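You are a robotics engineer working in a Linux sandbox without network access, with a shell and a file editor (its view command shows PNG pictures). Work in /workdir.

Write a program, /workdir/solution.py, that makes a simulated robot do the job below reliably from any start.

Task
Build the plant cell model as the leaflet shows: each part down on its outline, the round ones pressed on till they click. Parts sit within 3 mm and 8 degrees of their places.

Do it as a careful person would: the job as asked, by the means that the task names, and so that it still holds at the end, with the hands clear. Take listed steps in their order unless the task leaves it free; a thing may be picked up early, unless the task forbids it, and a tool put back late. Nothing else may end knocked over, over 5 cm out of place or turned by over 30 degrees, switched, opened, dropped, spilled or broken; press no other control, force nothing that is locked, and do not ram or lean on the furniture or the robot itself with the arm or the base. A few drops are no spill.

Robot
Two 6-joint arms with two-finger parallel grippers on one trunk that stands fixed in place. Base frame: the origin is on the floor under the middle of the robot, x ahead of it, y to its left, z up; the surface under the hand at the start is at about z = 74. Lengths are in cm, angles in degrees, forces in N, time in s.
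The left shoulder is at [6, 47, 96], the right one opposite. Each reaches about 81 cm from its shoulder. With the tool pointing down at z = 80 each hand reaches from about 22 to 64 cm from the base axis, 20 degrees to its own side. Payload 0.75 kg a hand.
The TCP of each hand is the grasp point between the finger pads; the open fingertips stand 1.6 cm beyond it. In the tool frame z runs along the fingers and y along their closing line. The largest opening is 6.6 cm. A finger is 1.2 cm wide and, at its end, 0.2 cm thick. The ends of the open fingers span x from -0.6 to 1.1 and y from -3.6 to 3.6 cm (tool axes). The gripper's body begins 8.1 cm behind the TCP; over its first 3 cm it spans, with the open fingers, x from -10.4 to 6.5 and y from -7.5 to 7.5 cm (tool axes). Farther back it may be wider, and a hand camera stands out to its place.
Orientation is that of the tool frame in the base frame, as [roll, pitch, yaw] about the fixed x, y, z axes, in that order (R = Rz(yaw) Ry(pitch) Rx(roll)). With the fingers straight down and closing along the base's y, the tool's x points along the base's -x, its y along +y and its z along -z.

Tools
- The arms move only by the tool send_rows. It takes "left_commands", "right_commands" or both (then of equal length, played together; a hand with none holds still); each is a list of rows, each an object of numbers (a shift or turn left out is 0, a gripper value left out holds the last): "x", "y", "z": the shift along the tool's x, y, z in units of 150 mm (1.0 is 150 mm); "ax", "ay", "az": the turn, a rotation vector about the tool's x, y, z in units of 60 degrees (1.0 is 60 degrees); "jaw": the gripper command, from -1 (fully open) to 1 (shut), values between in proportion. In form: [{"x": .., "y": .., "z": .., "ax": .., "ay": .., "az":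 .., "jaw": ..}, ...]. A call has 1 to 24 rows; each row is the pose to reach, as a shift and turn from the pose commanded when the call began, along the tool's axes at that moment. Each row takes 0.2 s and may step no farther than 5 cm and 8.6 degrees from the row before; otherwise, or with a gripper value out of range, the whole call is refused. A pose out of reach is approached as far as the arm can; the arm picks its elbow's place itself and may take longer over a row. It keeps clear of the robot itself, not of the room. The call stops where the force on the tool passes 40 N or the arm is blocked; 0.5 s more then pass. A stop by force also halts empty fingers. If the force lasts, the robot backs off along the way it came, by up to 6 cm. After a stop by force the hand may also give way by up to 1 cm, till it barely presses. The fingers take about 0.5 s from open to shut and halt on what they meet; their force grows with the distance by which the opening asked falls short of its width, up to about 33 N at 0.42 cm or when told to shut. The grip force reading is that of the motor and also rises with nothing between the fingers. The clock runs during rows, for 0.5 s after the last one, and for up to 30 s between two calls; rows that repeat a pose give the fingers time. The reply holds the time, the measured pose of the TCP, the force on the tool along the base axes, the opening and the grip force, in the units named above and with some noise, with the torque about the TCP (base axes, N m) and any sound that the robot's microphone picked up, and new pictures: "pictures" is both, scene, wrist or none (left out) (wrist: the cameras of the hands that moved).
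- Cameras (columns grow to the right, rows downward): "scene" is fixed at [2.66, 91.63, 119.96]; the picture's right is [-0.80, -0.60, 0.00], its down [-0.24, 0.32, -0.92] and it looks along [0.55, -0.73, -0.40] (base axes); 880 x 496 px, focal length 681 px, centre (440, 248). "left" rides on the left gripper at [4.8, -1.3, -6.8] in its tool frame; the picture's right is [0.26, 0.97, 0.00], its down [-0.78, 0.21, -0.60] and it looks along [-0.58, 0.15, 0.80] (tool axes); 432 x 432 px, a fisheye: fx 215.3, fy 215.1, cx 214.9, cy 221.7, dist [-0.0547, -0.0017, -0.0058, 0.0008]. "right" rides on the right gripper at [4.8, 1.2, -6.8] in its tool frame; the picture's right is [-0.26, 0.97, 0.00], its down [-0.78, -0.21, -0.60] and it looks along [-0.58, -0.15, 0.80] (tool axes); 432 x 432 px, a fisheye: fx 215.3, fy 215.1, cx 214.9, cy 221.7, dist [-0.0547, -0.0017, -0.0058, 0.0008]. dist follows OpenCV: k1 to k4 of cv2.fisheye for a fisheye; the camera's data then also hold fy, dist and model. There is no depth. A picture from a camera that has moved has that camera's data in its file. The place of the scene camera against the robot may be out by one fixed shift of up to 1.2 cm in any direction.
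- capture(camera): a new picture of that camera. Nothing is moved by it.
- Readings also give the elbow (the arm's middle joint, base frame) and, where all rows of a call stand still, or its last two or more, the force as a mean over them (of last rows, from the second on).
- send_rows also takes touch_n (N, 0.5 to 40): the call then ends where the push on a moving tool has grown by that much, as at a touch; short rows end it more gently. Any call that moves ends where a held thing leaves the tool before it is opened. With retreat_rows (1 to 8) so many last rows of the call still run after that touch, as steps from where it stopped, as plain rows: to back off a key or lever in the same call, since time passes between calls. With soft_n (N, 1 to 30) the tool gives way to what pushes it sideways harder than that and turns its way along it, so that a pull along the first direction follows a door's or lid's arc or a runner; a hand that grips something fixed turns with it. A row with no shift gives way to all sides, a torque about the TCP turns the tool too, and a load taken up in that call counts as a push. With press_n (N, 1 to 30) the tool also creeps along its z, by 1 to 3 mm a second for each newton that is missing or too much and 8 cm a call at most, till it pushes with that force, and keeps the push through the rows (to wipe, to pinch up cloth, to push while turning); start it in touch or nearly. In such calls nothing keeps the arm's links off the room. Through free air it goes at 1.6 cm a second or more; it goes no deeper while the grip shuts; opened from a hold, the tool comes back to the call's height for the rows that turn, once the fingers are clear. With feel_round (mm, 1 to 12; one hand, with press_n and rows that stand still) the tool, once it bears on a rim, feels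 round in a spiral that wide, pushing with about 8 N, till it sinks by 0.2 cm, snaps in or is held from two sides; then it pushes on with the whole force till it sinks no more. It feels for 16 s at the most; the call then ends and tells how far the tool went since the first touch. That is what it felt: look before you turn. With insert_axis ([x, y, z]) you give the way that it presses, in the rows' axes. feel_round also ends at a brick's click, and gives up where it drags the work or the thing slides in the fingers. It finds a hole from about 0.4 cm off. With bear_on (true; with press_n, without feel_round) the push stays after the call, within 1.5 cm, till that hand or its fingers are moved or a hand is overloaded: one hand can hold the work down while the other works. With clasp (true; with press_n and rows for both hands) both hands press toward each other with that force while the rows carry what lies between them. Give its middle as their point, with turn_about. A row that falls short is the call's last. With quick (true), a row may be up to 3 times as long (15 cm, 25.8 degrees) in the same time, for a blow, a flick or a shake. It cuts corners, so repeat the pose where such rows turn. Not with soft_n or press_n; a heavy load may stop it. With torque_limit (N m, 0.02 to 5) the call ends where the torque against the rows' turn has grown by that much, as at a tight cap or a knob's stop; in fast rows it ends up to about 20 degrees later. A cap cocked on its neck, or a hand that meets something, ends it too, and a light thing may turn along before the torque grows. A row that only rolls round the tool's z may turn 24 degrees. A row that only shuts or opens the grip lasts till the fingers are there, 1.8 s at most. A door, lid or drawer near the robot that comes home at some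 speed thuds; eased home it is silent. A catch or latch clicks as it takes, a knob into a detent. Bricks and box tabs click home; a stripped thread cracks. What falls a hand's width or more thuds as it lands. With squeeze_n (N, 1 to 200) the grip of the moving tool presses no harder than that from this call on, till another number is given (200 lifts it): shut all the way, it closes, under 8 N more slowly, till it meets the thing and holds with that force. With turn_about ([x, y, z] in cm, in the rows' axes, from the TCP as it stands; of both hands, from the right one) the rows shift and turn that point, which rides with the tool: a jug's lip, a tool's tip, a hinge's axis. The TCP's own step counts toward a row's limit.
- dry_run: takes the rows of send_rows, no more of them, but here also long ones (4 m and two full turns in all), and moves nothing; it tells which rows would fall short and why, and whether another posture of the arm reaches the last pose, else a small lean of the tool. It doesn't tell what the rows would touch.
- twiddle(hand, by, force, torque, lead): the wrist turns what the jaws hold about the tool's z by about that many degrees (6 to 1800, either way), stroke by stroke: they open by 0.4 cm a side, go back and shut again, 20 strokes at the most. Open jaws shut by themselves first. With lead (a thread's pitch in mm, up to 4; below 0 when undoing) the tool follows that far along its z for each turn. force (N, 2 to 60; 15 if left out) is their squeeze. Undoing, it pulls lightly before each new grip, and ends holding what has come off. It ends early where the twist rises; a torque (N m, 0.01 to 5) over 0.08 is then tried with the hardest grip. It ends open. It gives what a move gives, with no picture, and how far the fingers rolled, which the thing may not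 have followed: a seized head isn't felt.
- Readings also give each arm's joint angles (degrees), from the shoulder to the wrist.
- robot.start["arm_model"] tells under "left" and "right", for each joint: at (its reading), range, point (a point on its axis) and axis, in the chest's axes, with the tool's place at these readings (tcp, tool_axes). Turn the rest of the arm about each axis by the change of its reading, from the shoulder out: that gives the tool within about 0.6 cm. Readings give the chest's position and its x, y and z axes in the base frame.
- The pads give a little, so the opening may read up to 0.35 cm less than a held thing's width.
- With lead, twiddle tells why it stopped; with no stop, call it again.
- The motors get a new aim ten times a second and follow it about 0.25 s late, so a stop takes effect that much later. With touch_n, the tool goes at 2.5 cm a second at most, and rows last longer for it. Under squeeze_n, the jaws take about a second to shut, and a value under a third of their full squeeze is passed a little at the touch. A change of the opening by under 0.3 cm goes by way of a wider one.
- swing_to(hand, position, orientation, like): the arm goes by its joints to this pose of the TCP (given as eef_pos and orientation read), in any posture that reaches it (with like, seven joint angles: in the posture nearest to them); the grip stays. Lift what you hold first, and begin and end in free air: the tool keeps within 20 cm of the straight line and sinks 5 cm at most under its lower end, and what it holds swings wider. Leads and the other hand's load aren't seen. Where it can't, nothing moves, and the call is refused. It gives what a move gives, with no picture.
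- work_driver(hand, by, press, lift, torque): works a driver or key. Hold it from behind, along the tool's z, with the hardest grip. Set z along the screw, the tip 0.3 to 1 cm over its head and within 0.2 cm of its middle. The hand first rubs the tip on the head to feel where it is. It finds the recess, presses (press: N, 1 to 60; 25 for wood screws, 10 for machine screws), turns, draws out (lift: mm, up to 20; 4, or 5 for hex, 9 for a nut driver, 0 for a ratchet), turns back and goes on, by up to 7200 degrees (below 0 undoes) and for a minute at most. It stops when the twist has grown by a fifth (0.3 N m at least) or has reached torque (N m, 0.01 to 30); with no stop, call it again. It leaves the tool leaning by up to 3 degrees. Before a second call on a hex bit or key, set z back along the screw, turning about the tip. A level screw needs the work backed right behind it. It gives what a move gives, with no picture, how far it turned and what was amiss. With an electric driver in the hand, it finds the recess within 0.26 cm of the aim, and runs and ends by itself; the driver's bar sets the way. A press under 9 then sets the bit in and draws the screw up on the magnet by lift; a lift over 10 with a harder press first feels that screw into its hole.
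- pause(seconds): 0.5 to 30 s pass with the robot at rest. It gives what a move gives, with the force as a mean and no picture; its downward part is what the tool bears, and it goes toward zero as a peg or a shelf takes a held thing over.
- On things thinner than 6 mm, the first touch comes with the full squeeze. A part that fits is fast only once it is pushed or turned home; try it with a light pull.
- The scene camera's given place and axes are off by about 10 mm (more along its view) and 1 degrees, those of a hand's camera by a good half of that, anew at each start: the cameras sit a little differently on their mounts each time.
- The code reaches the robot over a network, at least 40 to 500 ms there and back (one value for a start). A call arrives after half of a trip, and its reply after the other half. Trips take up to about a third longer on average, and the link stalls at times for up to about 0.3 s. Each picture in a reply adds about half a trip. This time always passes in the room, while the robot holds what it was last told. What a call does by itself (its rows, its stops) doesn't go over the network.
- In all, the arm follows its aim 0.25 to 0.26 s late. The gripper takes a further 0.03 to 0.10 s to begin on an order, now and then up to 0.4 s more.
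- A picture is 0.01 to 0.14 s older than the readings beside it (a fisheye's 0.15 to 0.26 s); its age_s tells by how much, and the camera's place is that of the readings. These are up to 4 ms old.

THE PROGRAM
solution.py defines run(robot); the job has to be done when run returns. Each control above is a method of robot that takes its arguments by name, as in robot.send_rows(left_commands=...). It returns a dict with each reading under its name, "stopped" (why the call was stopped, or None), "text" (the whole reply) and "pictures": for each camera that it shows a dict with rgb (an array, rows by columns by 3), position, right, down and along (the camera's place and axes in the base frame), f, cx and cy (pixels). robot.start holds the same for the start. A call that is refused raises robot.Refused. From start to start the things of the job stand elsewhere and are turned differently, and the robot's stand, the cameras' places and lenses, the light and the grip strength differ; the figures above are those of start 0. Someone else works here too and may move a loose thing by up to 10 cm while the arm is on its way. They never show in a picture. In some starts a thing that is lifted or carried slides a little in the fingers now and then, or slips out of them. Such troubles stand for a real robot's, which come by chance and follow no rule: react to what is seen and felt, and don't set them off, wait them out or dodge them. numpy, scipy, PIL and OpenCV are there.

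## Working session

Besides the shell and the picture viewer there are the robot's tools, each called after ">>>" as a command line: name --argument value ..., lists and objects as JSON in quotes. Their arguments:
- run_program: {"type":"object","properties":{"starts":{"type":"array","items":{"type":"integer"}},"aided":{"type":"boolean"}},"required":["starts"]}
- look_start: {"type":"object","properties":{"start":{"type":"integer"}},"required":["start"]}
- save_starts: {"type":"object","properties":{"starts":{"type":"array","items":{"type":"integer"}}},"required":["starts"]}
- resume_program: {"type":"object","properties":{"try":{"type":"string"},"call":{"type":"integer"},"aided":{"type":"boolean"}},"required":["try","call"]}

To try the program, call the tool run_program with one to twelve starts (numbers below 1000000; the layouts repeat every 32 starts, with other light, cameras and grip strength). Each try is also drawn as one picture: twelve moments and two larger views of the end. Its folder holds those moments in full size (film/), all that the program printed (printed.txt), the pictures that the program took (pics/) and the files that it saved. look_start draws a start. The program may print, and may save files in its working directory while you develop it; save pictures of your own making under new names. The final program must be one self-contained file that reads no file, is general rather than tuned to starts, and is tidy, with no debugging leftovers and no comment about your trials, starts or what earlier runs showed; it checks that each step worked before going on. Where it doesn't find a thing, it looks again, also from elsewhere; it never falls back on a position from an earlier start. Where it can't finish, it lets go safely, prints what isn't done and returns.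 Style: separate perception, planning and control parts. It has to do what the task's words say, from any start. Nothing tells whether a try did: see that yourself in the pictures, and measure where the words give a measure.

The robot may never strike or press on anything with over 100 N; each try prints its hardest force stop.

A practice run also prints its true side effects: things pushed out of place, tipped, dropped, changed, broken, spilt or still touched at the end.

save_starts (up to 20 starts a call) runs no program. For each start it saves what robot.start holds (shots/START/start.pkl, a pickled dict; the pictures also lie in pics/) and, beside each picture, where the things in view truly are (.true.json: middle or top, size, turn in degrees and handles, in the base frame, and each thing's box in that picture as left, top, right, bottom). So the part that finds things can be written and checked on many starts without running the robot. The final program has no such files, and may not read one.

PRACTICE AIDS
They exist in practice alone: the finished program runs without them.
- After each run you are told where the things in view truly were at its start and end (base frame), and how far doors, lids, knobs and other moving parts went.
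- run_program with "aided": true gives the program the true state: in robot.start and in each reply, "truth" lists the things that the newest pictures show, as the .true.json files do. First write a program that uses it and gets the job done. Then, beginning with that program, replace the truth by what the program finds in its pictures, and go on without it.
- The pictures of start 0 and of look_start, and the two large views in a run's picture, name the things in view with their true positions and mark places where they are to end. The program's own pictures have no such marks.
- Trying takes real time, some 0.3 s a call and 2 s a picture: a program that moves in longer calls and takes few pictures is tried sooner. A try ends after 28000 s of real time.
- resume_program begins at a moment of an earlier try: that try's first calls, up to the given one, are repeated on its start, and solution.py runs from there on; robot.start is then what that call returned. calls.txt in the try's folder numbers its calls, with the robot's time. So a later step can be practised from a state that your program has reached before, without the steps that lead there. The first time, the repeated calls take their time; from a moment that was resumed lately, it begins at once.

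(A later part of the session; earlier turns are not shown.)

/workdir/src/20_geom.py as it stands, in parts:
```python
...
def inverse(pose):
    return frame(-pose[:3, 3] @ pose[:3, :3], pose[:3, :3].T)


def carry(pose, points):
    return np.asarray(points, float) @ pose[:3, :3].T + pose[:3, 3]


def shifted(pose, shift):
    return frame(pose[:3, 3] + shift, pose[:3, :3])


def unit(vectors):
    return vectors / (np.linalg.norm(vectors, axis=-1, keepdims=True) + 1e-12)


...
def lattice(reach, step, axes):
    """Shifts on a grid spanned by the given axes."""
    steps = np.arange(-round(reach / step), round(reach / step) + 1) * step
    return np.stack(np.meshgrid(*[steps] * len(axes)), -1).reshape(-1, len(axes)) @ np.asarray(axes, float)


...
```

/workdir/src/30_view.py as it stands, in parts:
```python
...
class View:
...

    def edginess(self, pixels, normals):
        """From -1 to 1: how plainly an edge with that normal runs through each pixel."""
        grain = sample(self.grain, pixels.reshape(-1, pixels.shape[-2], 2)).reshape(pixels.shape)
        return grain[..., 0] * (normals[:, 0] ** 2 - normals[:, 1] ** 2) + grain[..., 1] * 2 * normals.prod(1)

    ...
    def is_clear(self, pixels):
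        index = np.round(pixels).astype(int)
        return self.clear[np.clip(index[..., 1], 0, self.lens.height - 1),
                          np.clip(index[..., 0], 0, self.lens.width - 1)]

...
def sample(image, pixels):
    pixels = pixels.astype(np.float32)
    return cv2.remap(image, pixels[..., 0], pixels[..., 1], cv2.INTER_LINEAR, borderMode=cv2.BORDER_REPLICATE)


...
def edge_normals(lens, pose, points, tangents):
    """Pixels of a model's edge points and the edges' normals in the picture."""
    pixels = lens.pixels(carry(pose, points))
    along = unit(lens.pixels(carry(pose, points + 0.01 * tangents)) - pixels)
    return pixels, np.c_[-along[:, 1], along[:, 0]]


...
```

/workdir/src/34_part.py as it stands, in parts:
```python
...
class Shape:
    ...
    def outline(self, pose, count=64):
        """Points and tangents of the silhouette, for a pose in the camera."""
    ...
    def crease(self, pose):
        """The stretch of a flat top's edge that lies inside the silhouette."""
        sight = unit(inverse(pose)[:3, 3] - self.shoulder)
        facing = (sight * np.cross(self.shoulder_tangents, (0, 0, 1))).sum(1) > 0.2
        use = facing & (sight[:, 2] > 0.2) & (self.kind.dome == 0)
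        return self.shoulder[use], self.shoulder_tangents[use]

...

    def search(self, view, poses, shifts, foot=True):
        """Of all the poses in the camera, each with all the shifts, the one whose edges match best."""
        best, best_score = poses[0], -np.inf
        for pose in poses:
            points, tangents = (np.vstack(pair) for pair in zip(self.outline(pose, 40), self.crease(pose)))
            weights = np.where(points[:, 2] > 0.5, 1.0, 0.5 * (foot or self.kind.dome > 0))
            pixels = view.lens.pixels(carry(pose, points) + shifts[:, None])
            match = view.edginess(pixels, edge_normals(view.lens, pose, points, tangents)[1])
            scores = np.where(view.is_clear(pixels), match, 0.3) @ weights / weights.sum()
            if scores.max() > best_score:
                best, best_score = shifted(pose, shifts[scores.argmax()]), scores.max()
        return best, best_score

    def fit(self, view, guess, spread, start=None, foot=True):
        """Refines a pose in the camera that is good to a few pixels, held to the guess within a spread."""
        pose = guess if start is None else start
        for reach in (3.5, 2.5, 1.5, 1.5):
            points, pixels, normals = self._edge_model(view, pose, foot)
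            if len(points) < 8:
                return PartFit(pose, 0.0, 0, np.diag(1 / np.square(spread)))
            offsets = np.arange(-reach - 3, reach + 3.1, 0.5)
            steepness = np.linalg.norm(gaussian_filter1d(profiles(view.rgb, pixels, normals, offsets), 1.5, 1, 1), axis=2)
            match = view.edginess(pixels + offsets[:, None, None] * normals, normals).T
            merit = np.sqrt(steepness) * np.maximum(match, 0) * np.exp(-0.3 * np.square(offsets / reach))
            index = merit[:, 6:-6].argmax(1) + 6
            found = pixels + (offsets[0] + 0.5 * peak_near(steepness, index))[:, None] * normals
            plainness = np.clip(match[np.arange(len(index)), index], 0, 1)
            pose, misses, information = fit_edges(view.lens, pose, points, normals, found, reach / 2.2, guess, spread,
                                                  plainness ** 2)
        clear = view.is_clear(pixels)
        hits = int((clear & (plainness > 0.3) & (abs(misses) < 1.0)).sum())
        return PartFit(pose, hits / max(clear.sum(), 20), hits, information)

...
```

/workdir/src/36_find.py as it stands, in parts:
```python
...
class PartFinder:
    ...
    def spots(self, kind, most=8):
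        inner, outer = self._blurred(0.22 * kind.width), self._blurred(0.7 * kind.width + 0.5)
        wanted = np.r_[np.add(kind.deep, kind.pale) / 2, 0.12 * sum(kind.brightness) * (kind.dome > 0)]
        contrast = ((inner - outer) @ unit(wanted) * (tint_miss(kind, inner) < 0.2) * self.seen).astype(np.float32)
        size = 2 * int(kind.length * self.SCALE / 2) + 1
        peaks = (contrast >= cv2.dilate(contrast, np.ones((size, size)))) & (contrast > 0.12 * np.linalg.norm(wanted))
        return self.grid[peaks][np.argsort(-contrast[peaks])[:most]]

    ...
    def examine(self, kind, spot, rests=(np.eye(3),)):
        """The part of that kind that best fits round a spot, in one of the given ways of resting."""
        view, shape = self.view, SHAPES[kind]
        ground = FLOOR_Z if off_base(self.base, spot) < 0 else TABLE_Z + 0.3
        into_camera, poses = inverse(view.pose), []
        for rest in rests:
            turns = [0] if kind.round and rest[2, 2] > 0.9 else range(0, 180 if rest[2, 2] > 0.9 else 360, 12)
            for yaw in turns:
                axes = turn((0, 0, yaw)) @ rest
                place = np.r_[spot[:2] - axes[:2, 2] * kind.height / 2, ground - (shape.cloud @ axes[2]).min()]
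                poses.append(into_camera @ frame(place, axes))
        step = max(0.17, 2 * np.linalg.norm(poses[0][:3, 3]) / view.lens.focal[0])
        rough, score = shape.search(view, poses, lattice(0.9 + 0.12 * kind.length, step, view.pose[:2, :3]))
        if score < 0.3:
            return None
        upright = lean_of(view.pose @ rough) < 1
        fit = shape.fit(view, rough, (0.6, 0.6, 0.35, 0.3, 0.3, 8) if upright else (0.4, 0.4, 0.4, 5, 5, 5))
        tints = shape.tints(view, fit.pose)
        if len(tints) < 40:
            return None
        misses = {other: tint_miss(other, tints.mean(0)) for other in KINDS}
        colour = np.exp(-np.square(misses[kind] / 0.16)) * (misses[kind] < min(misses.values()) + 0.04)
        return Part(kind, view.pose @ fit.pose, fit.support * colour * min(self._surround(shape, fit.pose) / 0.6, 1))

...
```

```bash
cd /workdir; cat src/50_kin.py src/70_arm.py
```

```text
# ======================================================================
# The arms' geometry and its calibration
# ======================================================================

class Kinematics:
    """One arm's geometry as its motors read it."""

    def __init__(self, model, chest):
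        upright, points, axes, limits = np.eye(4), [], [], []
        for angle, point, axis, span in zip(model["at"], model["point"], model["axis"], model["range"]):
            if any(axis):
                points.append(carry(upright, point) + chest)
                axes.append(np.round(upright[:3, :3] @ axis))
                limits.append(span)
                upright = upright @ self._about(np.array(point), -angle * unit(np.array(axis)))
        self.points, self.axes, self.limits = np.array(points), np.array(axes), np.array(limits)
        self.tip = carry(upright, model["tcp"]) + chest
        self.shoulder = self.points[1]
        upper = self.points[2] - self.shoulder
        self.upper_arm, self.crank = np.hypot(upper[0], upper[2]), bearing((upper[2], upper[0]))
        self.forearm = self.points[4, 2] - self.points[2, 2]
        self.hand = self.tip[2] - self.points[4, 2]

    @staticmethod
    def _about(point, vector):
        axes = turn(vector)
        return frame(point - axes @ point, axes)

    def chain(self, joints):
        """The tool's pose, and a point and the axis of each joint."""
        pose, points, axes = np.eye(4), [], []
        for angle, point, axis in zip(joints, self.points, self.axes):
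            points.append(carry(pose, point))
            axes.append(pose[:3, :3] @ axis)
            pose = pose @ self._about(point, angle * axis)
        return pose @ frame(self.tip), np.array(points), np.array(axes)

    def forward(self, joints):
        return self.chain(joints)[0]

    def wrist_distance(self, pose):
        return float(np.linalg.norm(pose[:3, 3] - self.hand * pose[:3, 2] - self.shoulder))

    def inverse(self, pose):
        """Joint angles of a pose, elbow up; the arm is stretched toward a pose out of reach."""
        wrist = pose[:3, 3] - self.hand * pose[:3, 2] - self.shoulder
        a, b = self.upper_arm, self.forearm
        bend = np.arccos(np.clip((wrist @ wrist - a * a - b * b) / (2 * a * b), -1, 1))
        waist = bearing(wrist)
        lift = bearing((wrist[2], np.hypot(*wrist[:2]))) - bearing((a + b * np.cos(bend), b * np.sin(bend)))
        rest = (turn((0, 0, waist)) @ turn((0, lift + np.degrees(bend), 0))).T @ pose[:3, :3]
        hand = Rotation.from_matrix(rest).as_euler("ZYZ", degrees=True)
        return np.r_[waist, lift - self.crank, np.degrees(bend) + self.crank, hand] * self.axes.sum(1)

    def jacobian(self, joints):
        """Shift (cm) and turn (degrees) of the tool per degree of each joint."""
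        pose, points, axes = self.chain(joints)
        return np.c_[np.radians(np.cross(axes, pose[:3, 3] - points)), axes].T

    def leverage(self, joints):
        """The lever of the hand's weight about each joint, about 1 when stretched out."""
        pose, points, axes = self.chain(joints)
        middle = pose[:3, 3] - self.hand / 2 * pose[:3, 2]
        return (np.cross(middle - points, (0, 0, -1)) * axes).sum(1) / (1, 50, 30, 10, 10, 10)


class ArmModel:
    """Where a hand and its camera truly are for given readings: joint offsets, sag and the camera's seat."""

    SPREAD = np.r_[0.8, 1.0, 1.0, 3.0, 2.0, 3.0,
                   1e-3, 0.4, 0.4, 0.5, 0.5, 1e-3,
                   0.5, 0.5, 0.9, 0.6, 0.6, 0.6]

    def __init__(self, kinematics, mount):
        self.kinematics, self.given_mount = kinematics, mount
        self.values = np.zeros(len(self.SPREAD))

    @property
    def mount(self):
        return self.given_mount @ twist(self.values[12:])

    def bias(self, joints):
        return self.values[:6] + self.values[6:12] * self.kinematics.leverage(joints)

    def tool(self, joints):
        return self.kinematics.forward(joints + self.bias(joints))

    def camera(self, joints):
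        return self.tool(joints) @ self.mount

    def joints(self, tool):
        true = self.kinematics.inverse(tool)
        return true - self.bias(true)


class Calibration:
    """Fits the arms' models to sights of the cell base, which lies level on the table."""

    def __init__(self, models):
        self.models = models
        self.sights = []
        self.series = 0

    def add_sight(self, model, joints, base_in_camera):
        self.sights.append((model, joints, model.kinematics.leverage(joints), base_in_camera, self.series))

    def note_base_moved(self):
        self.series += 1

    def _misses(self, all_values):
        values_of = dict(zip(self.models, np.split(all_values, len(self.models))))
        misses, groups = [], {}
        for model, joints, leverage, base_in_camera, series in self.sights:
            values = values_of[model]
            tool = model.kinematics.forward(joints + values[:6] + values[6:12] * leverage)
            base = tool @ model.given_mount @ twist(values[12:]) @ base_in_camera
            misses += [(base[2, 3] - FLOOR_Z) / 0.12, *(np.degrees(base[:2, 2]) / 0.25)]
            groups.setdefault(series, []).append(base)
        for bases in groups.values():
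            places = np.array([[*base[:2, 3], yaw_of(inverse(bases[0]) @ base)] for base in bases])
            misses += list(((places - places.mean(0)) / (0.15, 0.15, 0.35)).ravel())
        return np.array(misses)

    def solve(self):
        values = np.concatenate([model.values for model in self.models])
        spread = np.tile(ArmModel.SPREAD, len(self.models))
        for tolerance in (20, 4, 2):
            misses = self._misses(values)
            jacobian = np.stack([self._misses(values + 1e-4 * step) - misses for step in np.eye(len(values))], 1) * 1e4
            trust = 1 / (1 + np.square(misses / tolerance))
            normal = jacobian.T @ (jacobian * trust[:, None]) + np.diag(spread ** -2)
            values = values - np.linalg.solve(normal, jacobian.T @ (trust * misses) + values / spread ** 2)
        for model, part in zip(self.models, np.split(values, len(self.models))):
            model.values = part


# ======================================================================
# Control: one arm
# ======================================================================

class Arm:
    """Moves one hand between true poses, allowing for the sag and friction of its joints."""

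    SAG = np.array([0.0, 1.45, 0.28, 0.9, 0.9, 0.0])
    FRICTION = np.array([0.18, 0.33, 0.55, 0.25, 0.30, 0.20])
    LOADED_FRICTION = np.array([0.0, 0.9, 0.0, 0.0, 0.0, 0.0])
    WIDEST = 6.6
    ROWS_PER_CALL = 24

    def __init__(self, robot, side):
        start, picture = robot.start, robot.start["pictures"][side]
        self.robot, self.side = robot, side
        self.kinematics = Kinematics(start["arm_model"][side], np.array(start["chest position"]))
        self.lens = Lens(picture)
        self._note(start)
        left, _, right = np.linalg.svd(np.array([picture["right"], picture["down"], picture["along"]]).T)
        self.model = ArmModel(self.kinematics, inverse(self.read_pose) @ frame(picture["position"], left @ right))
        self.aim, self.aim_known = self.read_pose, False

    def _note(self, reply):
        axes = Rotation.from_euler("xyz", reply[self.side + "_orientation"], degrees=True).as_matrix()
        self.read_pose = frame(reply[self.side + "_eef_pos"], axes)
        self.joints = self.kinematics.inverse(self.read_pose)
        if self.joints[2] < 35:
            self.joints = np.delete(reply[self.side + "_joint angles"], 2)
        self.gap = reply[self.side + "_finger_gap"]
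        self.force = np.array(reply[self.side + "_wrist_force"])
        self.reply = reply

    @property
    def tool(self):
        return self.model.tool(self.joints)

    def look(self):
        picture = self.robot.capture(camera=self.side)["pictures"][self.side]
        return View(picture["rgb"], self.lens, self.model.camera(self.joints), Fingers(self.model.mount, self.gap))

    def _sag(self, joints):
        leverage = self.kinematics.leverage(joints)
        return self.SAG * leverage, self.FRICTION + self.LOADED_FRICTION * abs(leverage)

    def _play(self, commands, gap=None, **options):
        """Sends commanded joint angles as rows; False if the robot stopped on the way."""
        poses = []
        for pose in map(self.kinematics.forward, commands):
            last = poses[-1] if poses else self.aim
            step = twist_of(inverse(last) @ pose)
            count = int(max(np.linalg.norm(step[:3]) / 4.9, np.linalg.norm(step[3:]) / 8.5)) + 1
            poses += [last @ twist(step * k / count) for k in range(1, count + 1)]
        for first in range(0, len(poses), self.ROWS_PER_CALL):
            batch, rows = poses[first:first + self.ROWS_PER_CALL], []
            for pose in batch:
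                step = twist_of(inverse(self.aim) @ pose) / (15, 15, 15, 60, 60, 60)
                rows.append(dict(zip(("x", "y", "z", "ax", "ay", "az"), map(float, step))))
                if gap is not None:
                    rows[-1]["jaw"] = float(np.clip(1 - 2 * gap / self.WIDEST, -1, 1))
            self._note(self.robot.send_rows(**{self.side + "_commands": rows}, **options))
            self.aim = batch[-1]
            if self.reply["stopped"]:
                self.aim, self.aim_known = self.kinematics.forward(self.joints - self._sag(self.joints)[0]), False
                return False
        return True

    def follow(self, path, gap=None, settle=2, **options):
        """Goes through joint angles, each joint led by its friction, and eases the lead off at the end."""
        commands, last = [], self.joints
        for joints in path:
            sag, friction = self._sag(joints)
            commands.append(joints - sag + friction * np.clip((joints - last) / 0.04, -1, 1))
            last = joints
        return self._play(commands + commands[-1:] * settle + [last - sag], gap, **options)

    def line(self, start, end, step):
        shift, swing = end[:3, 3] - start[:3, 3], turn_of(end[:3, :3] @ start[:3, :3].T)
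        count = int(max(np.linalg.norm(shift) / step, np.linalg.norm(swing) / 7.5)) + 1
        return [self.model.joints(frame(start[:3, 3] + shift * k / count, turn(swing * k / count) @ start[:3, :3]))
                for k in range(1, count + 1)]

    def move(self, pose, step=2.0, gap=None, **options):
        return self.follow(self.line(self.tool, pose, step), gap, **options)

    def can_reach(self, pose, limit=59.3):
        joints, limits = self.model.joints(pose), self.kinematics.limits
        inside = (joints > limits[:, 0] + 4).all() and (joints < limits[:, 1] - 4).all()
        return inside and self.kinematics.wrist_distance(pose) < limit

    def arc(self, start, end):
        """Joint angles between two postures that keep the tool's height on a straight ramp."""
        first, last = self.model.tool(start), self.model.tool(end)
        count = int(max(np.linalg.norm(last[:3, 3] - first[:3, 3]) / 4.0, abs(end - start).max() / 7.5)) + 1
        path = []
        for share in np.arange(1, count + 1) / count:
            pose = self.model.tool(start + share * (end - start))
            pose[2, 3] = first[2, 3] + share * (last[2, 3] - first[2, 3])
            path.append(self.model.joints(pose))
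        return path

    def travel(self, pose, height, gap=None, step=2.0):
        """Rises to a clear height, goes over and comes straight down to the pose."""
        start = self.tool
        up, over = (frame((*end[:2, 3], max(height, end[2, 3])), end[:3, :3]) for end in (start, pose))
        path = self.line(start, up, 2.5) if start[2, 3] < height - 0.5 else [self.joints]
        path += self.arc(path[-1], self.model.joints(over))
        return self.follow(path + self.line(over, pose, step), gap)

    def swing(self, pose):
        """Goes by the joints through free air; afterwards the commanded pose is known again."""
        joints = self.model.joints(pose)
        command = joints - self._sag(joints)[0]
        aim = self.kinematics.forward(command)
        self._note(self.robot.swing_to(
            hand=self.side, position=aim[:3, 3].tolist(), like=np.insert(command, 2, 0).tolist(),
            orientation=Rotation.from_matrix(aim[:3, :3]).as_euler("xyz", degrees=True).tolist()))
        self.aim, self.aim_known = aim, not self.reply["stopped"]
        return self.aim_known

    def grip(self, gap, **options):
        return self._play([self.kinematics.inverse(self.aim)], gap, **options)
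```

```bash
cd /workdir; cat dev/load.py dev/show.py dev/devlib.py dev/e4.py dev/p5.py dev/lay.py
```

```text
import glob,pickle,time,json,os,sys
for _f in sorted(glob.glob('/workdir/src/*.py')): exec(compile(open(_f).read(),_f,'exec'))
np.set_printoptions(precision=2,suppress=True,linewidth=200)
def cam_pose(p):
    u,_,vt=np.linalg.svd(np.array([p['right'],p['down'],p['along']],float).T); return frame(p['position'],u@vt)
_L={}
def getlens(p):
    k=(p['f'],p['cx'],p['cy'])
    if k not in _L: _L[k]=Lens(p)
    return _L[k]
def save(n,im): cv2.imwrite('/workdir/v/'+n+'.png',np.ascontiguousarray(np.clip(im,0,255).astype(np.uint8)[...,::-1]))
def grid(ims,cols):
    ims=list(ims)
    while len(ims)%cols: ims.append(np.zeros_like(ims[0]))
    return np.vstack([np.hstack(ims[i:i+cols]) for i in range(0,len(ims),cols)])
def big(rgb,s=2): return cv2.resize(np.clip(rgb,0,255).astype(np.uint8),None,fx=s,fy=s,interpolation=cv2.INTER_CUBIC)
def dots(im,uv,s=2,col=(0,0,255),r=1):
    for u in np.reshape(uv,(-1,2)):
        if np.isfinite(u).all() and abs(u).max()<2000: cv2.circle(im,tuple(np.int32(((u+.5)*s-.5)*16)),int(r*16),col,-1,cv2.LINE_AA,4)
from load import *
def getlog(run):
    L=pickle.load(open(f'/workdir/runs/{run}/log.pkl','rb')); E=pickle.load(open(f'/workdir/runs/{run}/extra.pkl','rb'))
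    for e in E: e['pic']=L[e['i']][2]['pictures'][e['h']]; e['truth']=L[e['i']][2].get('truth')
    f=f'/workdir/runs/{run}/models.pkl'
    if os.path.exists(f):
        M=pickle.load(open(f,'rb')); st=L[0][2]; mod={}
        for h,(vals,mount) in M.items():
            mod[h]=ArmModel(Kinematics(st['arm_model'][h],np.array(st['chest position'])),mount); mod[h].values=vals
        for e in E: m=mod[e['h']]; e['tool']=m.tool(e['joints']); e['mount']=m.mount; e['cam']=e['tool']@e['mount']; e['model']=m
    return L,E
def eview(e):
    return View(e['pic']['rgb'],getlens(e['pic']),e['cam'],Fingers(e['mount'],e['gap']))
def crop(e,s=3,box=(130,110,310,290),g=.8):
    im=big((e['pic']['rgb'][box[1]:box[3],box[0]:box[2]]/255.)**g*255,s); cv2.putText(im,f"{e['i']} {e['tag']} {e.get('kind','')}",(2,12),0,.45,(0,0,255),1); return im
S7=[0,2,3,6,9,10,14,15]
K={k.name:k for k in KINDS}
def overlay(v,sh,pose,size=190,txt='',g=.75,pose2=None):
    P=sh.outline(pose)[0]; px=v.lens.pixels(carry(pose,P)); c=(px.max(0)+px.min(0))/2; r=int((px.max(0)-px.min(0)).max()/2*1.25+5)
    o=np.round(c).astype(int)-r; im=cv2.getRectSubPix(v.rgb,(2*r+1,2*r+1),tuple(map(float,o+r))); s=size/(2*r+1)
    im=cv2.resize(((np.clip(im,0,255)/255)**g*255).astype(np.uint8),(size,size),interpolation=cv2.INTER_CUBIC)
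    if pose2 is not None: dots(im,v.lens.pixels(carry(pose2,sh.outline(pose2)[0][::2]))-o,s,(255,0,255),.6)
    dots(im,px[::2]-o,s,(0,255,255),.8); cr=sh.crease(pose)[0]
    if len(cr): dots(im,v.lens.pixels(carry(pose,cr[::2]))-o,s,(255,255,255),.6)
    cv2.putText(im,txt,(1,11),0,.4,(255,255,255),1); return im
# ---- development only ----
import pickle, time, sys
np.set_printoptions(precision=2,suppress=True,linewidth=220)
class Rec:
    def __init__(s,robot): s._r=robot; s.start=robot.start; s.Refused=robot.Refused; s.log=[('start',None,robot.start)]; s.tag=None; s.f=open('log.txt','w',buffering=1); s.truth=robot.start.get('truth'); s.t0=time.time(); s.extra=[]; s.clock=0
    def __getattr__(s,n):
        f=getattr(s._r,n)
        def g(**k):
            r=f(**k); s.log.append((s.tag,(n,k),r)); s.clock=r.get('clock',s.clock)
            if r.get('truth'): s.truth=r['truth']
            snd=[l for l in r['text'].split('\n') if not l.startswith(('clock','left','right','chest','taken','stopped')) and l.strip()]
            if r.get('stopped') or snd: s.p('   !',len(s.log)-1,n,r.get('stopped'),[x[:200] for x in snd])
            return r
        return g
    def p(s,*a): print(*a,file=s.f)
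    def save(s): pickle.dump(s.log,open('log.pkl','wb')); pickle.dump(s.extra,open('extra.pkl','wb')); s.p('real time',round(time.time()-s.t0),'clock',s.clock,'cpu',round(time.process_time()))
    def things(s,name): return [t for t in s.truth if name in t['name']]
def radial(arm,p): return bearing(np.asarray(p)[:2]-arm.kinematics.shoulder[:2])
def run(robot):
    R=Rec(robot); tr=BaseTracker(); A={h:Arm(R,h) for h in('left','right')}; cal=Calibration([a.model for a in A.values()])
    truth=list(R.truth); B=R.things('cell base')[0]; SG={'left':1,'right':-1}
    def park(h): A[h].travel(frame((30,42*SG[h],98),tool_axes(0)),95)
    def shot(a,tag,**k):
        R.tag=tag; v=a.look(); v.joints=a.joints.copy(); R.extra.append(dict(tag=tag,i=len(R.log)-1,h=a.side,joints=v.joints,gap=a.gap,**k)); R.tag=None; return v
    try:
        base=None
        for h in('right','left'):
            a=A[h]
            if h=='right': park('left')
            for x,y,z,hd,t in [(40,8,95,0,0),(54,22,95,0,10),(62,42,95,0,10),(40,44,95,0,0)]:
                T=frame((x,y*SG[h],z),tool_axes(hd,t)); a.travel(T,90); R.p('survey',h,a.can_reach(T),twist_of(inverse(T)@a.tool)); v=shot(a,'survey')
                if base is None:
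                    fs=[tr.fit(v,inverse(v.pose)@g,rough=True) for g in tr.search(v,(48,0),FLOOR_Z)]; f=max(fs,key=lambda f:f.outline_hits)
                    R.p('search',[(f.outline_hits,f.rim_hits) for f in fs],(v.pose@f.pose)[:3,3],yaw_of(v.pose@f.pose),B['centre'],B['yaw'])
                    if f.good and f.outline_hits>40: base=v.pose@f.pose; base=level_frame(*base[:2,3],FLOOR_Z,yaw_of(base))
        if base is None: base=level_frame(*B['centre'][:2],FLOOR_Z,B['yaw']); R.p('NOT FOUND')
        for h in('left','right'):
            a=A[h]; sg=SG[h]; rad=radial(a,base[:3,3])
            for hd,t,z in [(-70,0,84),(0,0,90),(0,30,85),(100,0,84),(150,-20,86)]:
                p=np.r_[base[:2,3]-4*heading_vector(rad)[:2],z]; ax=tool_axes(rad+hd*sg,t)
                while a.kinematics.wrist_distance(frame(p,ax))>57: p-=heading_vector(rad)
                T=frame(p,ax); a.travel(T,84); e=twist_of(inverse(T)@a.tool); v=shot(a,'cal'); f=tr.fit(v,inverse(v.pose)@base,rough=True)
                if f.good and f.outline_hits>100:
                    cal.add_sight(a.model,v.joints,f.pose); cal.solve(); base=a.model.camera(v.joints)@f.pose; base=level_frame(*base[:2,3],FLOOR_Z,yaw_of(base))
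                R.extra[-1]['fit']=f.pose; R.extra[-1]['hits']=(f.outline_hits,f.rim_hits)
                R.p('cal',h,f.outline_hits,f.rim_hits,e,base[:2,3],round(yaw_of(base),2))
            R.p(a.model.values)
            for g in(0.05,2.0,6.6): a.grip(g); shot(a,'jaw')
            park(h)
        R.p('misses',np.round(cal._misses(np.concatenate([m.values for m in cal.models])),1))
        for h in('right','left'):
            a=A[h]
            for t in sorted(truth,key=lambda t:t['centre'][1]*SG[h]):
                kind=([k for k in KINDS if k.name in t['name']]+[None])[0]; c=np.array(t['centre'])
                if kind is None or c[1]*SG[h]<0: continue
                rad=radial(a,c); al=rad if kind.round else rad+wrap(t['yaw']-rad,180); p=np.r_[c[:2],t['foot_top_z'][0]+2.1+4]
                opts=[(tl+abs(m),al+m,tl) for tl in range(0,45,5) for m in(0,-20,20,-40,40,-60,60) if a.can_reach(frame(p,tool_axes(al+m,tl)),60)]
                if not opts: R.p('no reach',t['name'],c); continue
                _,hd,tl=min(opts); T=frame(p,tool_axes(hd,tl)); a.travel(T,84,gap=min(6.6,kind.width+2.2)); R.p('above',kind.name,c,round(hd-al),tl,twist_of(inverse(T)@a.tool))
                shot(a,'above',kind=kind.name,thing=t)
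            a.travel(frame((30,42*SG[h],98),tool_axes(0)),90)
        mid=(tr.outer+tr.inner)/2; best=None
        for p,q in zip(mid,np.roll(mid,-1,0)):
            for s in np.linspace(.1,.9,33):
                w=carry(base,[*(p+s*(q-p)),1.8]); d=bearing(base[:3,:3]@[*(q-p),0])
                if w[0]<base[0,3] and (best is None or abs(w[1]-base[1,3])<best[0]): best=(abs(w[1]-base[1,3]),w,d)
        _,w,d=best; h='left' if w[1]>0 else 'right'; a=A[h]; rad=radial(a,w); hd=rad+wrap(d-rad,180)
        tl=next(tl for tl in range(0,40,5) if a.can_reach(frame(w,tool_axes(hd,tl)))); T=frame(w+[0,0,.6*np.sin(np.radians(tl))-1.6*(1-np.cos(np.radians(tl)))],tool_axes(hd,tl))
        a.travel(shifted(T,(0,0,2)),84,gap=3); a.move(T,step=.7); shot(a,'rim'); a.grip(0); R.p('rim',h,tl,a.gap,twist_of(inverse(T)@a.tool),a.force)
        D=min(16,w[0]-22); G=shifted(T,(-D,0,0)); ok=a.move(G,step=1); R.p('dragged',D,ok,a.gap,a.tool[:3,3]-G[:3,3],twist_of(inverse(G)@a.tool),a.force); shot(a,'dragged')
        a.grip(3); a.move(shifted(a.tool,(0,0,10))); shot(a,'released'); R.p(R.things('cell base'))
    finally:
        R.save()
        pickle.dump({h:(a.model.values,a.model.given_mount) for h,a in A.items()},open('models.pkl','wb'))
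from show import *
EE=pickle.load(open('items.pkl','rb')); ims=[]; TP=[]; FP=[]; t0=time.time(); nv=0
tag=sys.argv[1]
for s in S7:
    got={}
    for e in EE:
        if e['s']!=s or e['tag']!=tag: continue
        v=eview(e); B=e['G'][e['h']]@level_frame(*e['base']['centre'][:2],76,e['base']['yaw']); F=PartFinder(v,B).find(KINDS,.2); nv+=1
        for n,P,t in e['parts']:
            if tag=='survey' or t['centre']==e['thing']['centre']: got.setdefault((n,tuple(t['centre'])),[])
        for p in F:
            m=[(n,tuple(t['centre'])) for n,P,t in e['parts'] if n==p.kind.name and np.linalg.norm(P[:2,3]-p.pose[:2,3])<1.8]
            if m:
                TP.append(p.sureness)
                if m[0] in got: got[m[0]].append(round(p.sureness,2))
            else:
                FP.append(p.sureness); ims.append((p.sureness,overlay(v,SHAPES[p.kind],inverse(v.pose)@p.pose,150,f"{s} {p.kind.name[:7]} {p.sureness:.2f} {p.pose[0,3]:.0f},{p.pose[1,3]:.0f}")))
    print(s,len(got),[(k,x) for k,x in got.items() if max(x+[0])<.72])
print('TP',len(TP),np.percentile(TP,[2,5,10,25,50]),'FP',np.sort(FP)[::-1],(time.time()-t0)/nv)
save('a',grid([i for _,i in sorted(ims,key=lambda x:-x[0])][:36]+[np.zeros((150,150,3),np.uint8)],12))
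from load import *
ims=[]
for s in range(16):
    th={}
    for c in('scene','left','right'):
        for t in json.load(open(f'/workdir/shots/{s}/pics/000_{c}.true.json'))['things']: th[(t['name'],tuple(t['centre']))]=t
    st=pickle.load(open(f'/workdir/shots/{s}/start.pkl','rb'))
    im=np.full((260,420,3),235,np.uint8); S=3
    f=lambda p:(int((65-p[1])*S),int((95-p[0])*S))
    for sg in(1,-1): cv2.circle(im,f((6,47*sg)),60*S,(170,170,170),1)
    cv2.line(im,f((20,70)),f((20,-70)),(150,150,150))
    for t in th.values():
        P=level_frame(*t['centre'],t['yaw'])
        if 'base' in t['name']:
            cv2.polylines(im,[np.int32([f(p) for p in carry(P,np.c_[octagon(15,11,3),np.zeros(8)])])],True,(0,120,0),1)
            for sl in SLOTS: cv2.polylines(im,[np.int32([f(p) for p in carry(P@sl.pose,oval(sl.kind.length/2,sl.kind.width/2,sl.kind.power,16)[0])])],True,sl.kind.ink,1)
            B=t
        else:
            k=([k for k in KINDS if k.name in t['name']]+[None])[0]
            if k is None: continue
            cv2.fillPoly(im,[np.int32([f(p) for p in carry(P,oval(k.length/2,k.width/2,k.power,16)[0])])],k.ink if k!=STARCH else (255,255,255))
            if t['foot_top_z'][0]>74.3: cv2.circle(im,f(t['centre']),2,(0,0,0),-1)
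    cv2.putText(im,f"{s} n={len(th)}",(3,14),0,.5,(0,0,0)); cv2.rectangle(im,(0,0),(419,259),(0,0,0)); ims.append(im)
    print(s,B['centre'],B['yaw'],st['left_eef_pos'],st['right_eef_pos'],st['left_orientation'],np.round(st['chest position'],1),np.round(st['pictures']['scene']['position']))
save('lay',grid(ims,4))
```

```bash
cd /workdir/dev; python3 lay.py; cat e3.py; ls /workdir/runs /workdir/v; cat /workdir/shots/6/pics/000_scene.true.json | head -c 1500
```

```text
0 [56.8, 11.7, 75.3] -95.0 [33.47, 36.82, 100.6] [35.38, 0.62, 95.42] [179.8, -0.4, 179.9] [-0.  0. 96.] [  3.  92. 120.]
1 [51.0, 3.0, 75.3] -90.0 [45.92, 34.07, 100.1] [28.37, -6.03, 106.87] [179.7, -0.7, 179.9] [ 0. -0. 96.] [  8.  94. 119.]
2 [47.6, 2.6, 75.3] -176.0 [42.33, 37.55, 98.26] [34.06, -9.38, 98.41] [179.8, -0.6, 179.9] [-0. -0. 96.] [ 15. -86. 117.]
3 [42.5, 0.4, 75.3] -10.0 [35.09, 33.33, 102.77] [28.39, -6.14, 105.1] [179.8, -0.4, 180.0] [-0. -0. 96.] [  7.  86. 106.]
4 [51.0, -7.0, 75.3] -90.0 [37.01, 30.34, 97.84] [28.44, -5.55, 106.57] [179.7, -0.4, 179.9] [-0. -0. 96.] [ 26.  77. 107.]
5 [45.2, 7.1, 75.3] -175.0 [37.4, 39.78, 98.64] [29.0, -0.75, 104.11] [179.8, -0.6, 179.9] [-0. -0. 96.] [  9. -86. 109.]
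6 [51.8, -18.3, 75.3] 87.0 [38.14, 17.03, 98.06] [31.97, -15.28, 106.0] [179.6, -0.6, 179.9] [-0. -0. 96.] [-25.  45. 130.]
7 [51.4, 1.8, 75.3] -90.0 [37.04, 32.35, 107.2] [35.25, -3.15, 97.53] [179.7, -0.5, 179.9] [ 0.  0. 96.] [ 29. 103. 112.]
8 [48.2, -0.7, 75.3] -171.0 [33.81, 28.79, 98.81] [35.34, -0.83, 95.53] [179.6, -0.5, -180.0] [-0. -0. 96.] [  6.  91. 124.]
9 [48.4, 4.3, 75.3] -157.0 [41.41, 32.07, 107.43] [28.76, -3.52, 104.83] [179.7, -0.6, -180.0] [ 0. -0. 96.] [  9.  72. 127.]
10 [52.7, -6.9, 75.3] -94.0 [33.42, 11.75, 99.42] [32.86, -13.15, 99.13] [179.5, -0.4, 179.9] [-0.  0. 96.] [  6.  63. 117.]
11 [39.7, -1.0, 75.3] -90.0 [31.6, 16.12, 105.01] [28.44, -5.6, 103.73] [179.4, -0.3, 180.0] [ 0. -0. 96.] [ 21. -84. 129.]
12 [52.5, 3.4, 75.3] -92.0 [34.27, 24.03, 106.53] [34.89, -5.99, 99.98] [179.6, -0.5, 179.9] [ 0.  0. 96.] [ 12.  88. 108.]
13 [49.4, 0.9, 75.3] -89.0 [38.14, 30.8, 102.81] [35.05, -4.91, 100.95] [179.7, -0.4, 179.9] [ 0.  0. 96.] [ 11. -84. 126.]
14 [52.8, 7.4, 75.3] -89.0 [40.02, 32.61, 98.98] [35.2, -3.19, 95.51] [179.7, -0.5, 179.8] [-0.  0. 96.] [ 30.  89. 106.]
15 [52.8, 4.0, 75.3] -92.0 [34.75, 23.29, 100.11] [34.1, -9.53, 102.62] [179.5, -0.5, 179.9] [-0. -0. 96.] [  6. -85. 126.]
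def run(robot):
    R=Rec(robot); tr=BaseTracker(); A={h:Arm(R,h) for h in('left','right')}
    truth=list(R.truth); B=R.things('cell base')[0]; TB=level_frame(*B['centre'][:2],76.1,B['yaw'])
    def park(h): A[h].swing(frame((28,35*(1 if h=='left' else -1),100),tool_axes(0)))
    def go(a,T,gap=None):
        if a.tool[2,3]<83: a.move(frame([*a.tool[:2,3],84],a.tool[:3,:3]))
        a.swing(frame([*T[:2,3],max(84,T[2,3])],T[:3,:3])); a.move(T,gap=gap)
    def shot(a,tag,**k):
        R.tag=tag; v=a.look(); R.extra.append(dict(tag=tag,i=len(R.log)-1,h=a.side,tool=a.tool,cam=v.pose,mount=a.calibration.mount,gap=a.gap,**k)); R.tag=None; return v
    try:
        off={}
        for h in('right','left'):
            a=A[h]; park('left' if h=='right' else 'right')
            _,Bs=calibrate(R,a,tr,TB); off[h]=Bs@inverse(TB); R.p('base seen',twist_of(off[h]))
            for g in(0.05,1.6,3.3,6.6): a.grip(g); shot(a,'jaw')
        for h,name,kind,si,show in [('left','teal',TEAL,4,1),('left','nucleus',NUCLEUS,12,1),('left','nucleolus',NUCLEOLUS,13,1),('left','yellow',YELLOW,3,0),('left','mito',MITO,6,0),('left','chloro',CHLORO,9,0),('right','vesicle',VESICLE,2,0),('right','golgi',GOLGI,5,0),('right','vacuole',VACUOLE,14,0)]:
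            a=A[h]; o=A['left' if h=='right' else 'right']
            if name=='vesicle': park('left')
            t=min([t for t in truth if name in t['name']],key=lambda t:np.linalg.norm(np.array(t['centre'])-a.kinematics.shoulder))
            P=off[h]@level_frame(*t['centre'][:2],t['foot_top_z'][0],t['yaw']); rad=radial(a,P[:3,3])
            hd=rad if kind.round else rad+wrap(yaw_of(P)-rad,180)
            G=frame(P[:3,3]+[0,0,1.6+.35],tool_axes(hd)); R.p('==',name,t['centre'],t['yaw'])
            go(a,shifted(G,(0,0,4)),gap=min(6.6,kind.width+2.2)); shot(a,'above',kind=kind.name,P=P)
            a.move(G,step=1); R.p('at',twist_of(inverse(G)@a.tool)); a.move(G); R.p('at',twist_of(inverse(G)@a.tool)); shot(a,'around',kind=kind.name,P=P)
            held=inverse(a.tool)@P
            a.grip(0); R.p('gap',a.gap,a.reply[h+'_finger_force']); shot(a,'gripped',kind=kind.name,P=P)
            held[1,3]=0
            if show:
                a.move(shifted(a.tool,(0,0,10))); a.swing(frame((36,6,93),tool_axes(-75,75))); o.swing(frame((38,-3,90),tool_axes(100,48))); shot(o,'under'); park(o.side)
                a.swing(frame((38,15,92),tool_axes(-45)))
            S=off[h]@TB@SLOTS[si].pose; rad=radial(a,S[:3,3]); hd2=rad if kind.round else rad+wrap(yaw_of(S)-rad,180)
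            held=frame(held[:3,3]); T=frame(S[:3,3],tool_axes(hd2))@inverse(held)
            go(a,shifted(T,(0,0,1.2)))
            for it in range(3):
                v=shot(a,'hover',kind=kind.name,held=held,slot=si); f=tr.fit(v,inverse(v.pose)@off[h]@TB); S=v.pose@f.pose@SLOTS[si].pose
                T=frame(S[:3,3],tool_axes(hd2))@inverse(held); R.p('hover err',a.tool[:3,3]-T[:3,3],f.outline_hits,f.rim_hits)
                if it<2 and np.linalg.norm(a.tool[:2,3]-T[:2,3])>.05: a.move(shifted(T,(0,0,1.2))); R.p('   moved',a.tool[:3,3]-T[:3,3])
                else: break
            a.move(shifted(T,(0,0,-.2)),step=.3); R.p('down',a.tool[:3,3]-T[:3,3],a.force); shot(a,'down',kind=kind.name,held=held,slot=si)
            q=a.joints.copy(); sag,fr=a._sag(q); J=a.kinematics.jacobian(q)
            for F in(5,10,20):
                tau=-F*J[2]/np.radians(1)/100; c=q-sag+fr*[0,1,0,0,0,0]+tau/np.array([.75,4.6,4,.17,.65,.18])
                a._play([c]*3); R.p('press',F,a.tool[:3,3]-T[:3,3],a.force,a.joints-q)
                if not kind.round: break
            shot(a,'pressed',kind=kind.name,held=held,slot=si)
            a._play([a.joints-sag]*2); a.grip(min(6.6,kind.width+.8)); a.move(shifted(a.tool,(0,0,5))); shot(a,'after',kind=kind.name,slot=si)
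            tt=min(R.things(name),key=lambda t:np.linalg.norm(np.array(t['centre'])-S[:3,3])); B=R.things('cell base')[0]
            R.p('truth',carry(inverse(level_frame(*B['centre'][:2],74,B['yaw'])@SLOTS[si].pose),tt['centre']),tt['yaw'],tt['tilt'],tt['foot_top_z'],B['centre'],B['yaw'])
    finally:
        R.save()
/workdir/runs:
002_start1
003_start1
004_start1
005_start11
005_start3
005_start35
006_start11
007_start0
007_start10
007_start14
007_start15
007_start2
007_start3
007_start6
007_start9

/workdir/v:
a.png
b.png
lay.png
{"time_s": 0.0, "things": [{"name": "cell base", "centre": [51.8, -18.3, 75.3], "size": [30.0, 22.0, 2.7], "yaw": 87.0, "tilt": 0, "foot_top_z": [74.0, 76.7], "box": [390, 220, 594, 327]}, {"name": "blue vacuole", "centre": [57.0, -51.5, 75.9], "size": [9.6, 5.2, 2.6], "yaw": -5.0, "tilt": 0, "foot_top_z": [74.6, 77.2], "box": [589, 192, 632, 222]}, {"name": "green chloroplast", "centre": [35.6, -33.4, 74.9], "size": [4.0, 2.1, 1.8], "yaw": -153.0, "tilt": 0, "foot_top_z": [74.0, 75.8], "box": [616, 275, 643, 292]}, {"name": "green chloroplast", "centre": [28.1, 12.3, 74.9], "size": [4.0, 2.1, 1.8], "yaw": 47.0, "tilt": 0, "foot_top_z": [74.0, 75.8], "box": [395, 411, 429, 434]}, {"name": "green chloroplast", "centre": [59.5, -42.0, 75.5], "size": [4.0, 2.1, 1.8], "yaw": 5.0, "tilt": 0, "foot_top_z": [74.6, 76.4], "box": [556, 209, 575, 224]}, {"name": "orange mitochondrion", "centre": [37.4, 26.7, 74.9], "size": [3.3, 1.7, 1.8], "yaw": 57.0, "tilt": 0, "foot_top_z": [74.0, 75.8], "box": [253, 416, 283, 437]}, {"name": "orange mitochondrion", "centre": [36.6, -23.4, 74.9], "size": [3.3, 1.7, 1.8], "yaw": -77.0, "tilt": 0, "foot_top_z": [74.0, 75.8], "box": [571, 291, 588, 309]}, {"name": "orange mitochondrion", "centre": [32.6, -8.2, 74.9],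 "size": [3.3, 1.7, 1.8], "yaw": -56.0, "tilt": 0, "foot_top_z": [74.0, 75.8], "box": [513, 334, 528, 358]}, {"name": "pink golgi body", "centre": [24.6, -37.4, 74.9], "size": [4.7, 2.7, 1.9], "yaw": 88.0, "tilt": 0, "foot_top_z": [74.0, 75
```

View /workdir/v/lay.png

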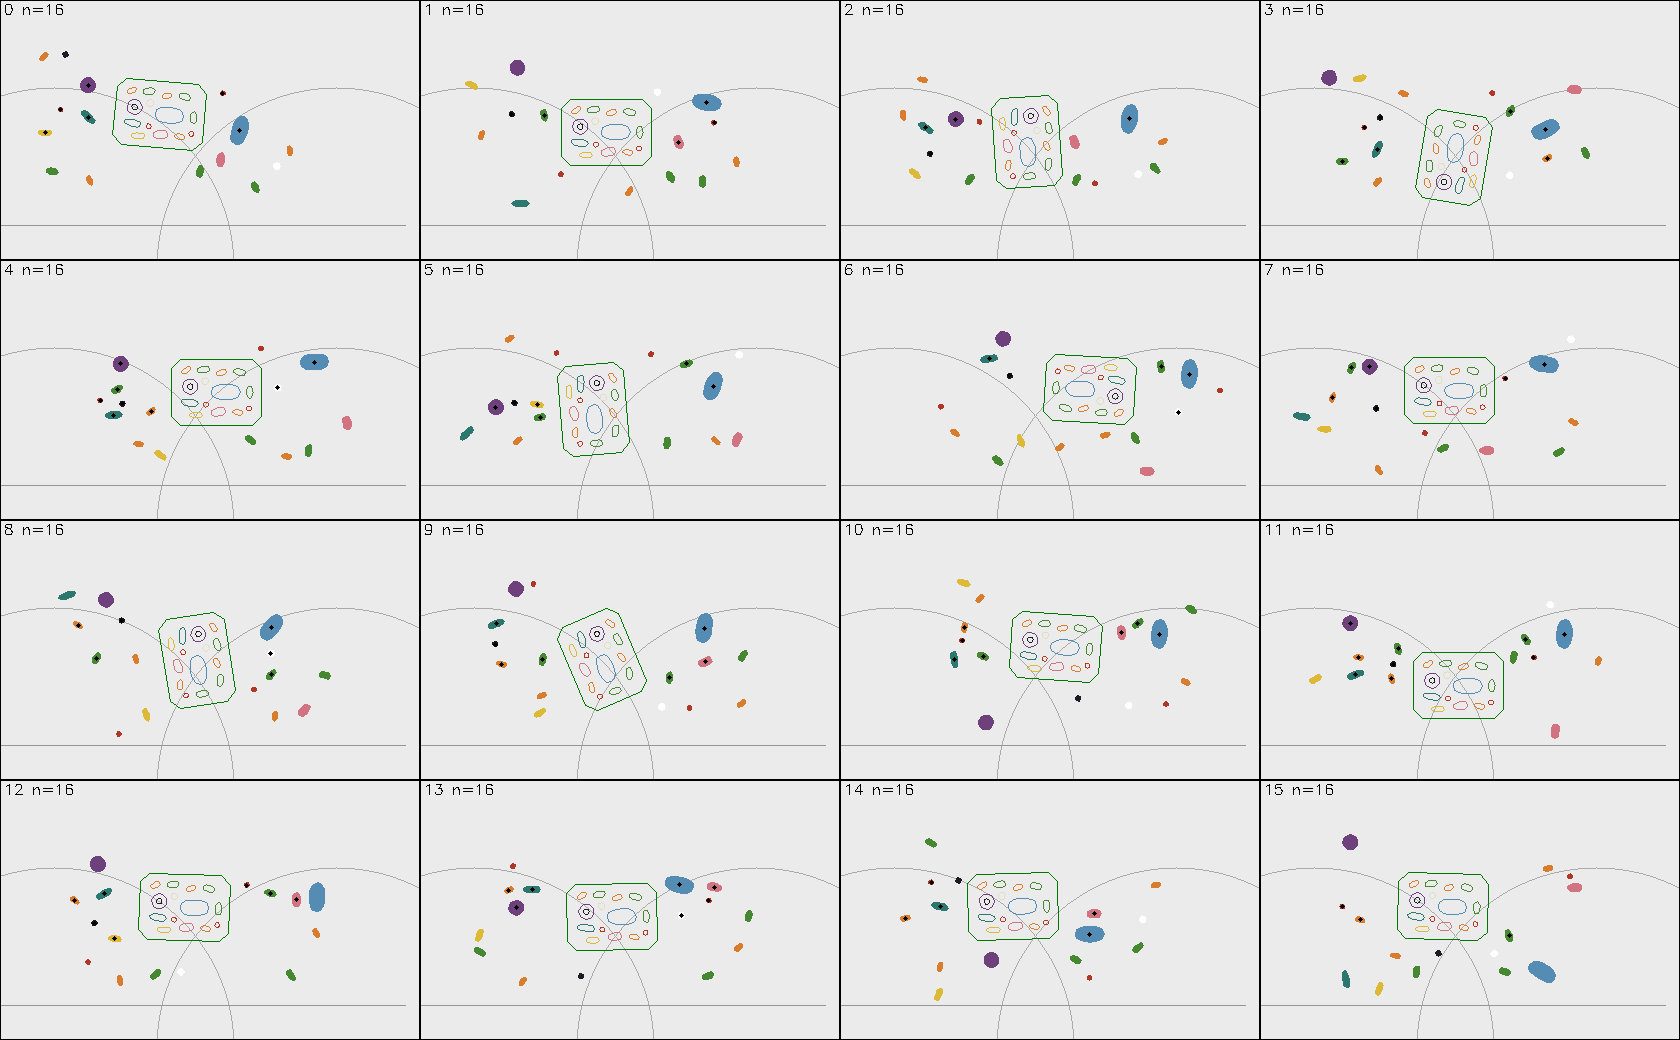

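View /workdir/start0/pics/000_scene.png

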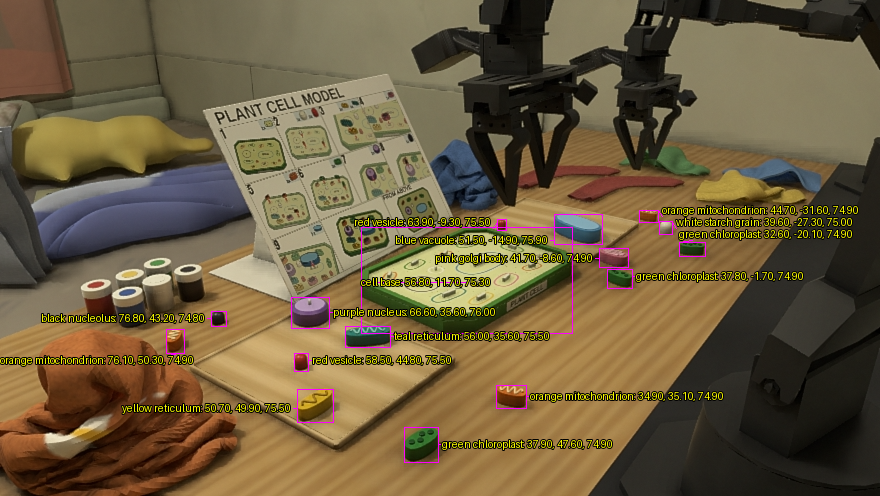

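```bash
cd /workdir; python3 - <<'EOF'
import re
p='src/34_part.py'; s=open(p).read()
old=s[s.index('    def search(self, view, poses, shifts, foot=True):'):s.index('    def fit(self, view, guess, spread')]
new='''    def search(self, view, poses, shifts, foot=True):
        """Of all the poses in the camera, each with all the shifts, the one whose edges and colour match best."""
        colouring = view.colouring(self.kind)
        best, best_score = poses[0], -np.inf
        for pose in poses:
            points, tangents = (np.vstack(pair) for pair in zip(self.outline(pose, 36), self.crease(pose)))
            weights = np.where(points[:, 2] > 0.5, 1.0, 0.5 * (foot or self.kind.dome > 0))
            pixels = view.lens.pixels(carry(pose, points) + shifts[:, None])
            match = view.edginess(pixels, edge_normals(view.lens, pose, points, tangents)[1])
            ring = pixels[:, :36]
            spokes = ring - ring.mean(1, keepdims=True)
            filling = sample(colouring, ring - 0.25 * spokes) - sample(colouring, ring + 0.25 * spokes)
            clear = view.is_clear(pixels)
            scores = np.where(clear, match, 0.3) @ weights / weights.sum() + 0.5 * (filling * clear[:, :36]).mean(1)
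            if scores.max() > best_score:
                best, best_score = shifted(pose, shifts[scores.argmax()]), scores.max()
        return best, best_score

'''
s=s.replace(old,new); open(p,'w').write(s)
p='src/30_view.py'; s=open(p).read()
s=s.replace('''    def edginess(self, pixels, normals):''','''    def colouring(self, kind):
        """From 0 to 1: how far each pixel's tint has gone from the wood's toward that of a kind of part."""
        wanted = kind.tint.astype(np.float32)
        return np.clip(self.tint @ wanted / (wanted @ wanted), 0, 1) * self.clear

    def edginess(self, pixels, normals):''')
open(p,'w').write(s)
p='src/10_kit.py'; s=open(p).read()
s=s.replace('''    @property
    def power(self):''','''    @property
    def tint(self):
        return np.r_[np.add(self.deep, self.pale) / 2, 0.12 * sum(self.brightness) * (self.dome > 0)]

    @property
    def power(self):''')
open(p,'w').write(s)
p='src/36_find.py'; s=open(p).read()
s=s.replace('''        wanted = np.r_[np.add(kind.deep, kind.pale) / 2, 0.12 * sum(kind.brightness) * (kind.dome > 0)]
        contrast = ((inner - outer) @ unit(wanted) *''','''        contrast = ((inner - outer) @ unit(kind.tint) *''').replace("np.linalg.norm(wanted))","np.linalg.norm(kind.tint))")
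s=s.replace('''        into_camera, poses = inverse(view.pose), []
''','''        sight = spot - view.pose[:3, 3]
        spot = spot + 0.7 * unit(sight) * (1, 1, 0)
        into_camera, poses = inverse(view.pose), []
''').replace("lattice(0.9 + 0.12 * kind.length,","lattice(1.3 + 0.1 * kind.length,")
open(p,'w').write(s)
EOF
cd dev; time python3 p5.py survey
```

```text
0 15 []
2 15 []
3 15 [(('nucleus', (69.1, 41.9, 75.4)), [np.float64(0.6), np.float64(0.5)])]
6 15 []
9 15 [(('mitochondrion', (33.9, -42.2, 74.9)), [])]
10 15 [(('nucleus', (27.5, 16.3, 75.4)), [np.float64(0.5)])]
14 15 [(('yellow reticulum', (23.5, 32.1, 74.9)), [np.float64(0.54)]), (('starch grain', (48.6, -35.9, 75.0)), [np.float64(0.62), np.float64(0.59)])]
15 15 []
TP 310 [0.36 0.53 0.6  0.75 0.85] FP [0.76 0.63 0.61 0.6  0.6  0.6  0.57 0.57 0.53 0.53 0.53 0.51 0.5  0.49 0.49 0.49 0.48 0.47 0.47 0.47 0.46 0.46 0.46 0.46 0.45 0.44 0.44 0.43 0.43 0.43 0.43 0.42 0.42 0.42 0.42 0.42 0.42 0.42 0.42
 0.41 0.41 0.4  0.4  0.4  0.4  0.4  0.39 0.39 0.39 0.38 0.38 0.38 0.38 0.38 0.38 0.37 0.37 0.37 0.37 0.37 0.37 0.37 0.37 0.37 0.36 0.36 0.36 0.36 0.36 0.36 0.36 0.36 0.35 0.35 0.35 0.35 0.35 0.35
 0.34 0.34 0.34 0.34 0.34 0.34 0.34 0.34 0.34 0.34 0.34 0.33 0.33 0.33 0.33 0.33 0.33 0.33 0.33 0.33 0.33 0.33 0.33 0.33 0.33 0.32 0.32 0.32 0.32 0.32 0.32 0.32 0.32 0.32 0.31 0.31 0.31 0.31 0.31
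 0.31 0.31 0.3  0.3  0.3  0.3  0.3  0.3  0.29 0.29 0.29 0.29 0.29 0.29 0.29 0.29 0.29 0.29 0.29 0.29 0.29 0.29 0.28 0.28 0.28 0.28 0.28 0.28 0.28 0.28 0.28 0.28 0.27 0.27 0.27 0.27 0.27 0.27 0.26
 0.26 0.26 0.26 0.26 0.26 0.26 0.26 0.26 0.26 0.25 0.25 0.25 0.25 0.25 0.25 0.25 0.25 0.25 0.25 0.25 0.25 0.24 0.24 0.24 0.24 0.24 0.24 0.24 0.24 0.24 0.23 0.23 0.23 0.23 0.23 0.23 0.23 0.23 0.23
 0.23 0.23 0.23 0.23 0.23 0.22 0.22 0.22 0.22 0.22 0.22 0.22 0.22 0.22 0.22 0.22 0.22 0.22 0.22 0.22 0.21 0.21 0.21 0.21 0.21 0.21 0.21 0.21 0.21 0.21 0.2  0.2  0.2  0.2 ] 1.6901989094913006
real	1m49.320s
user	1m48.266s
sys	0m1.192s
```

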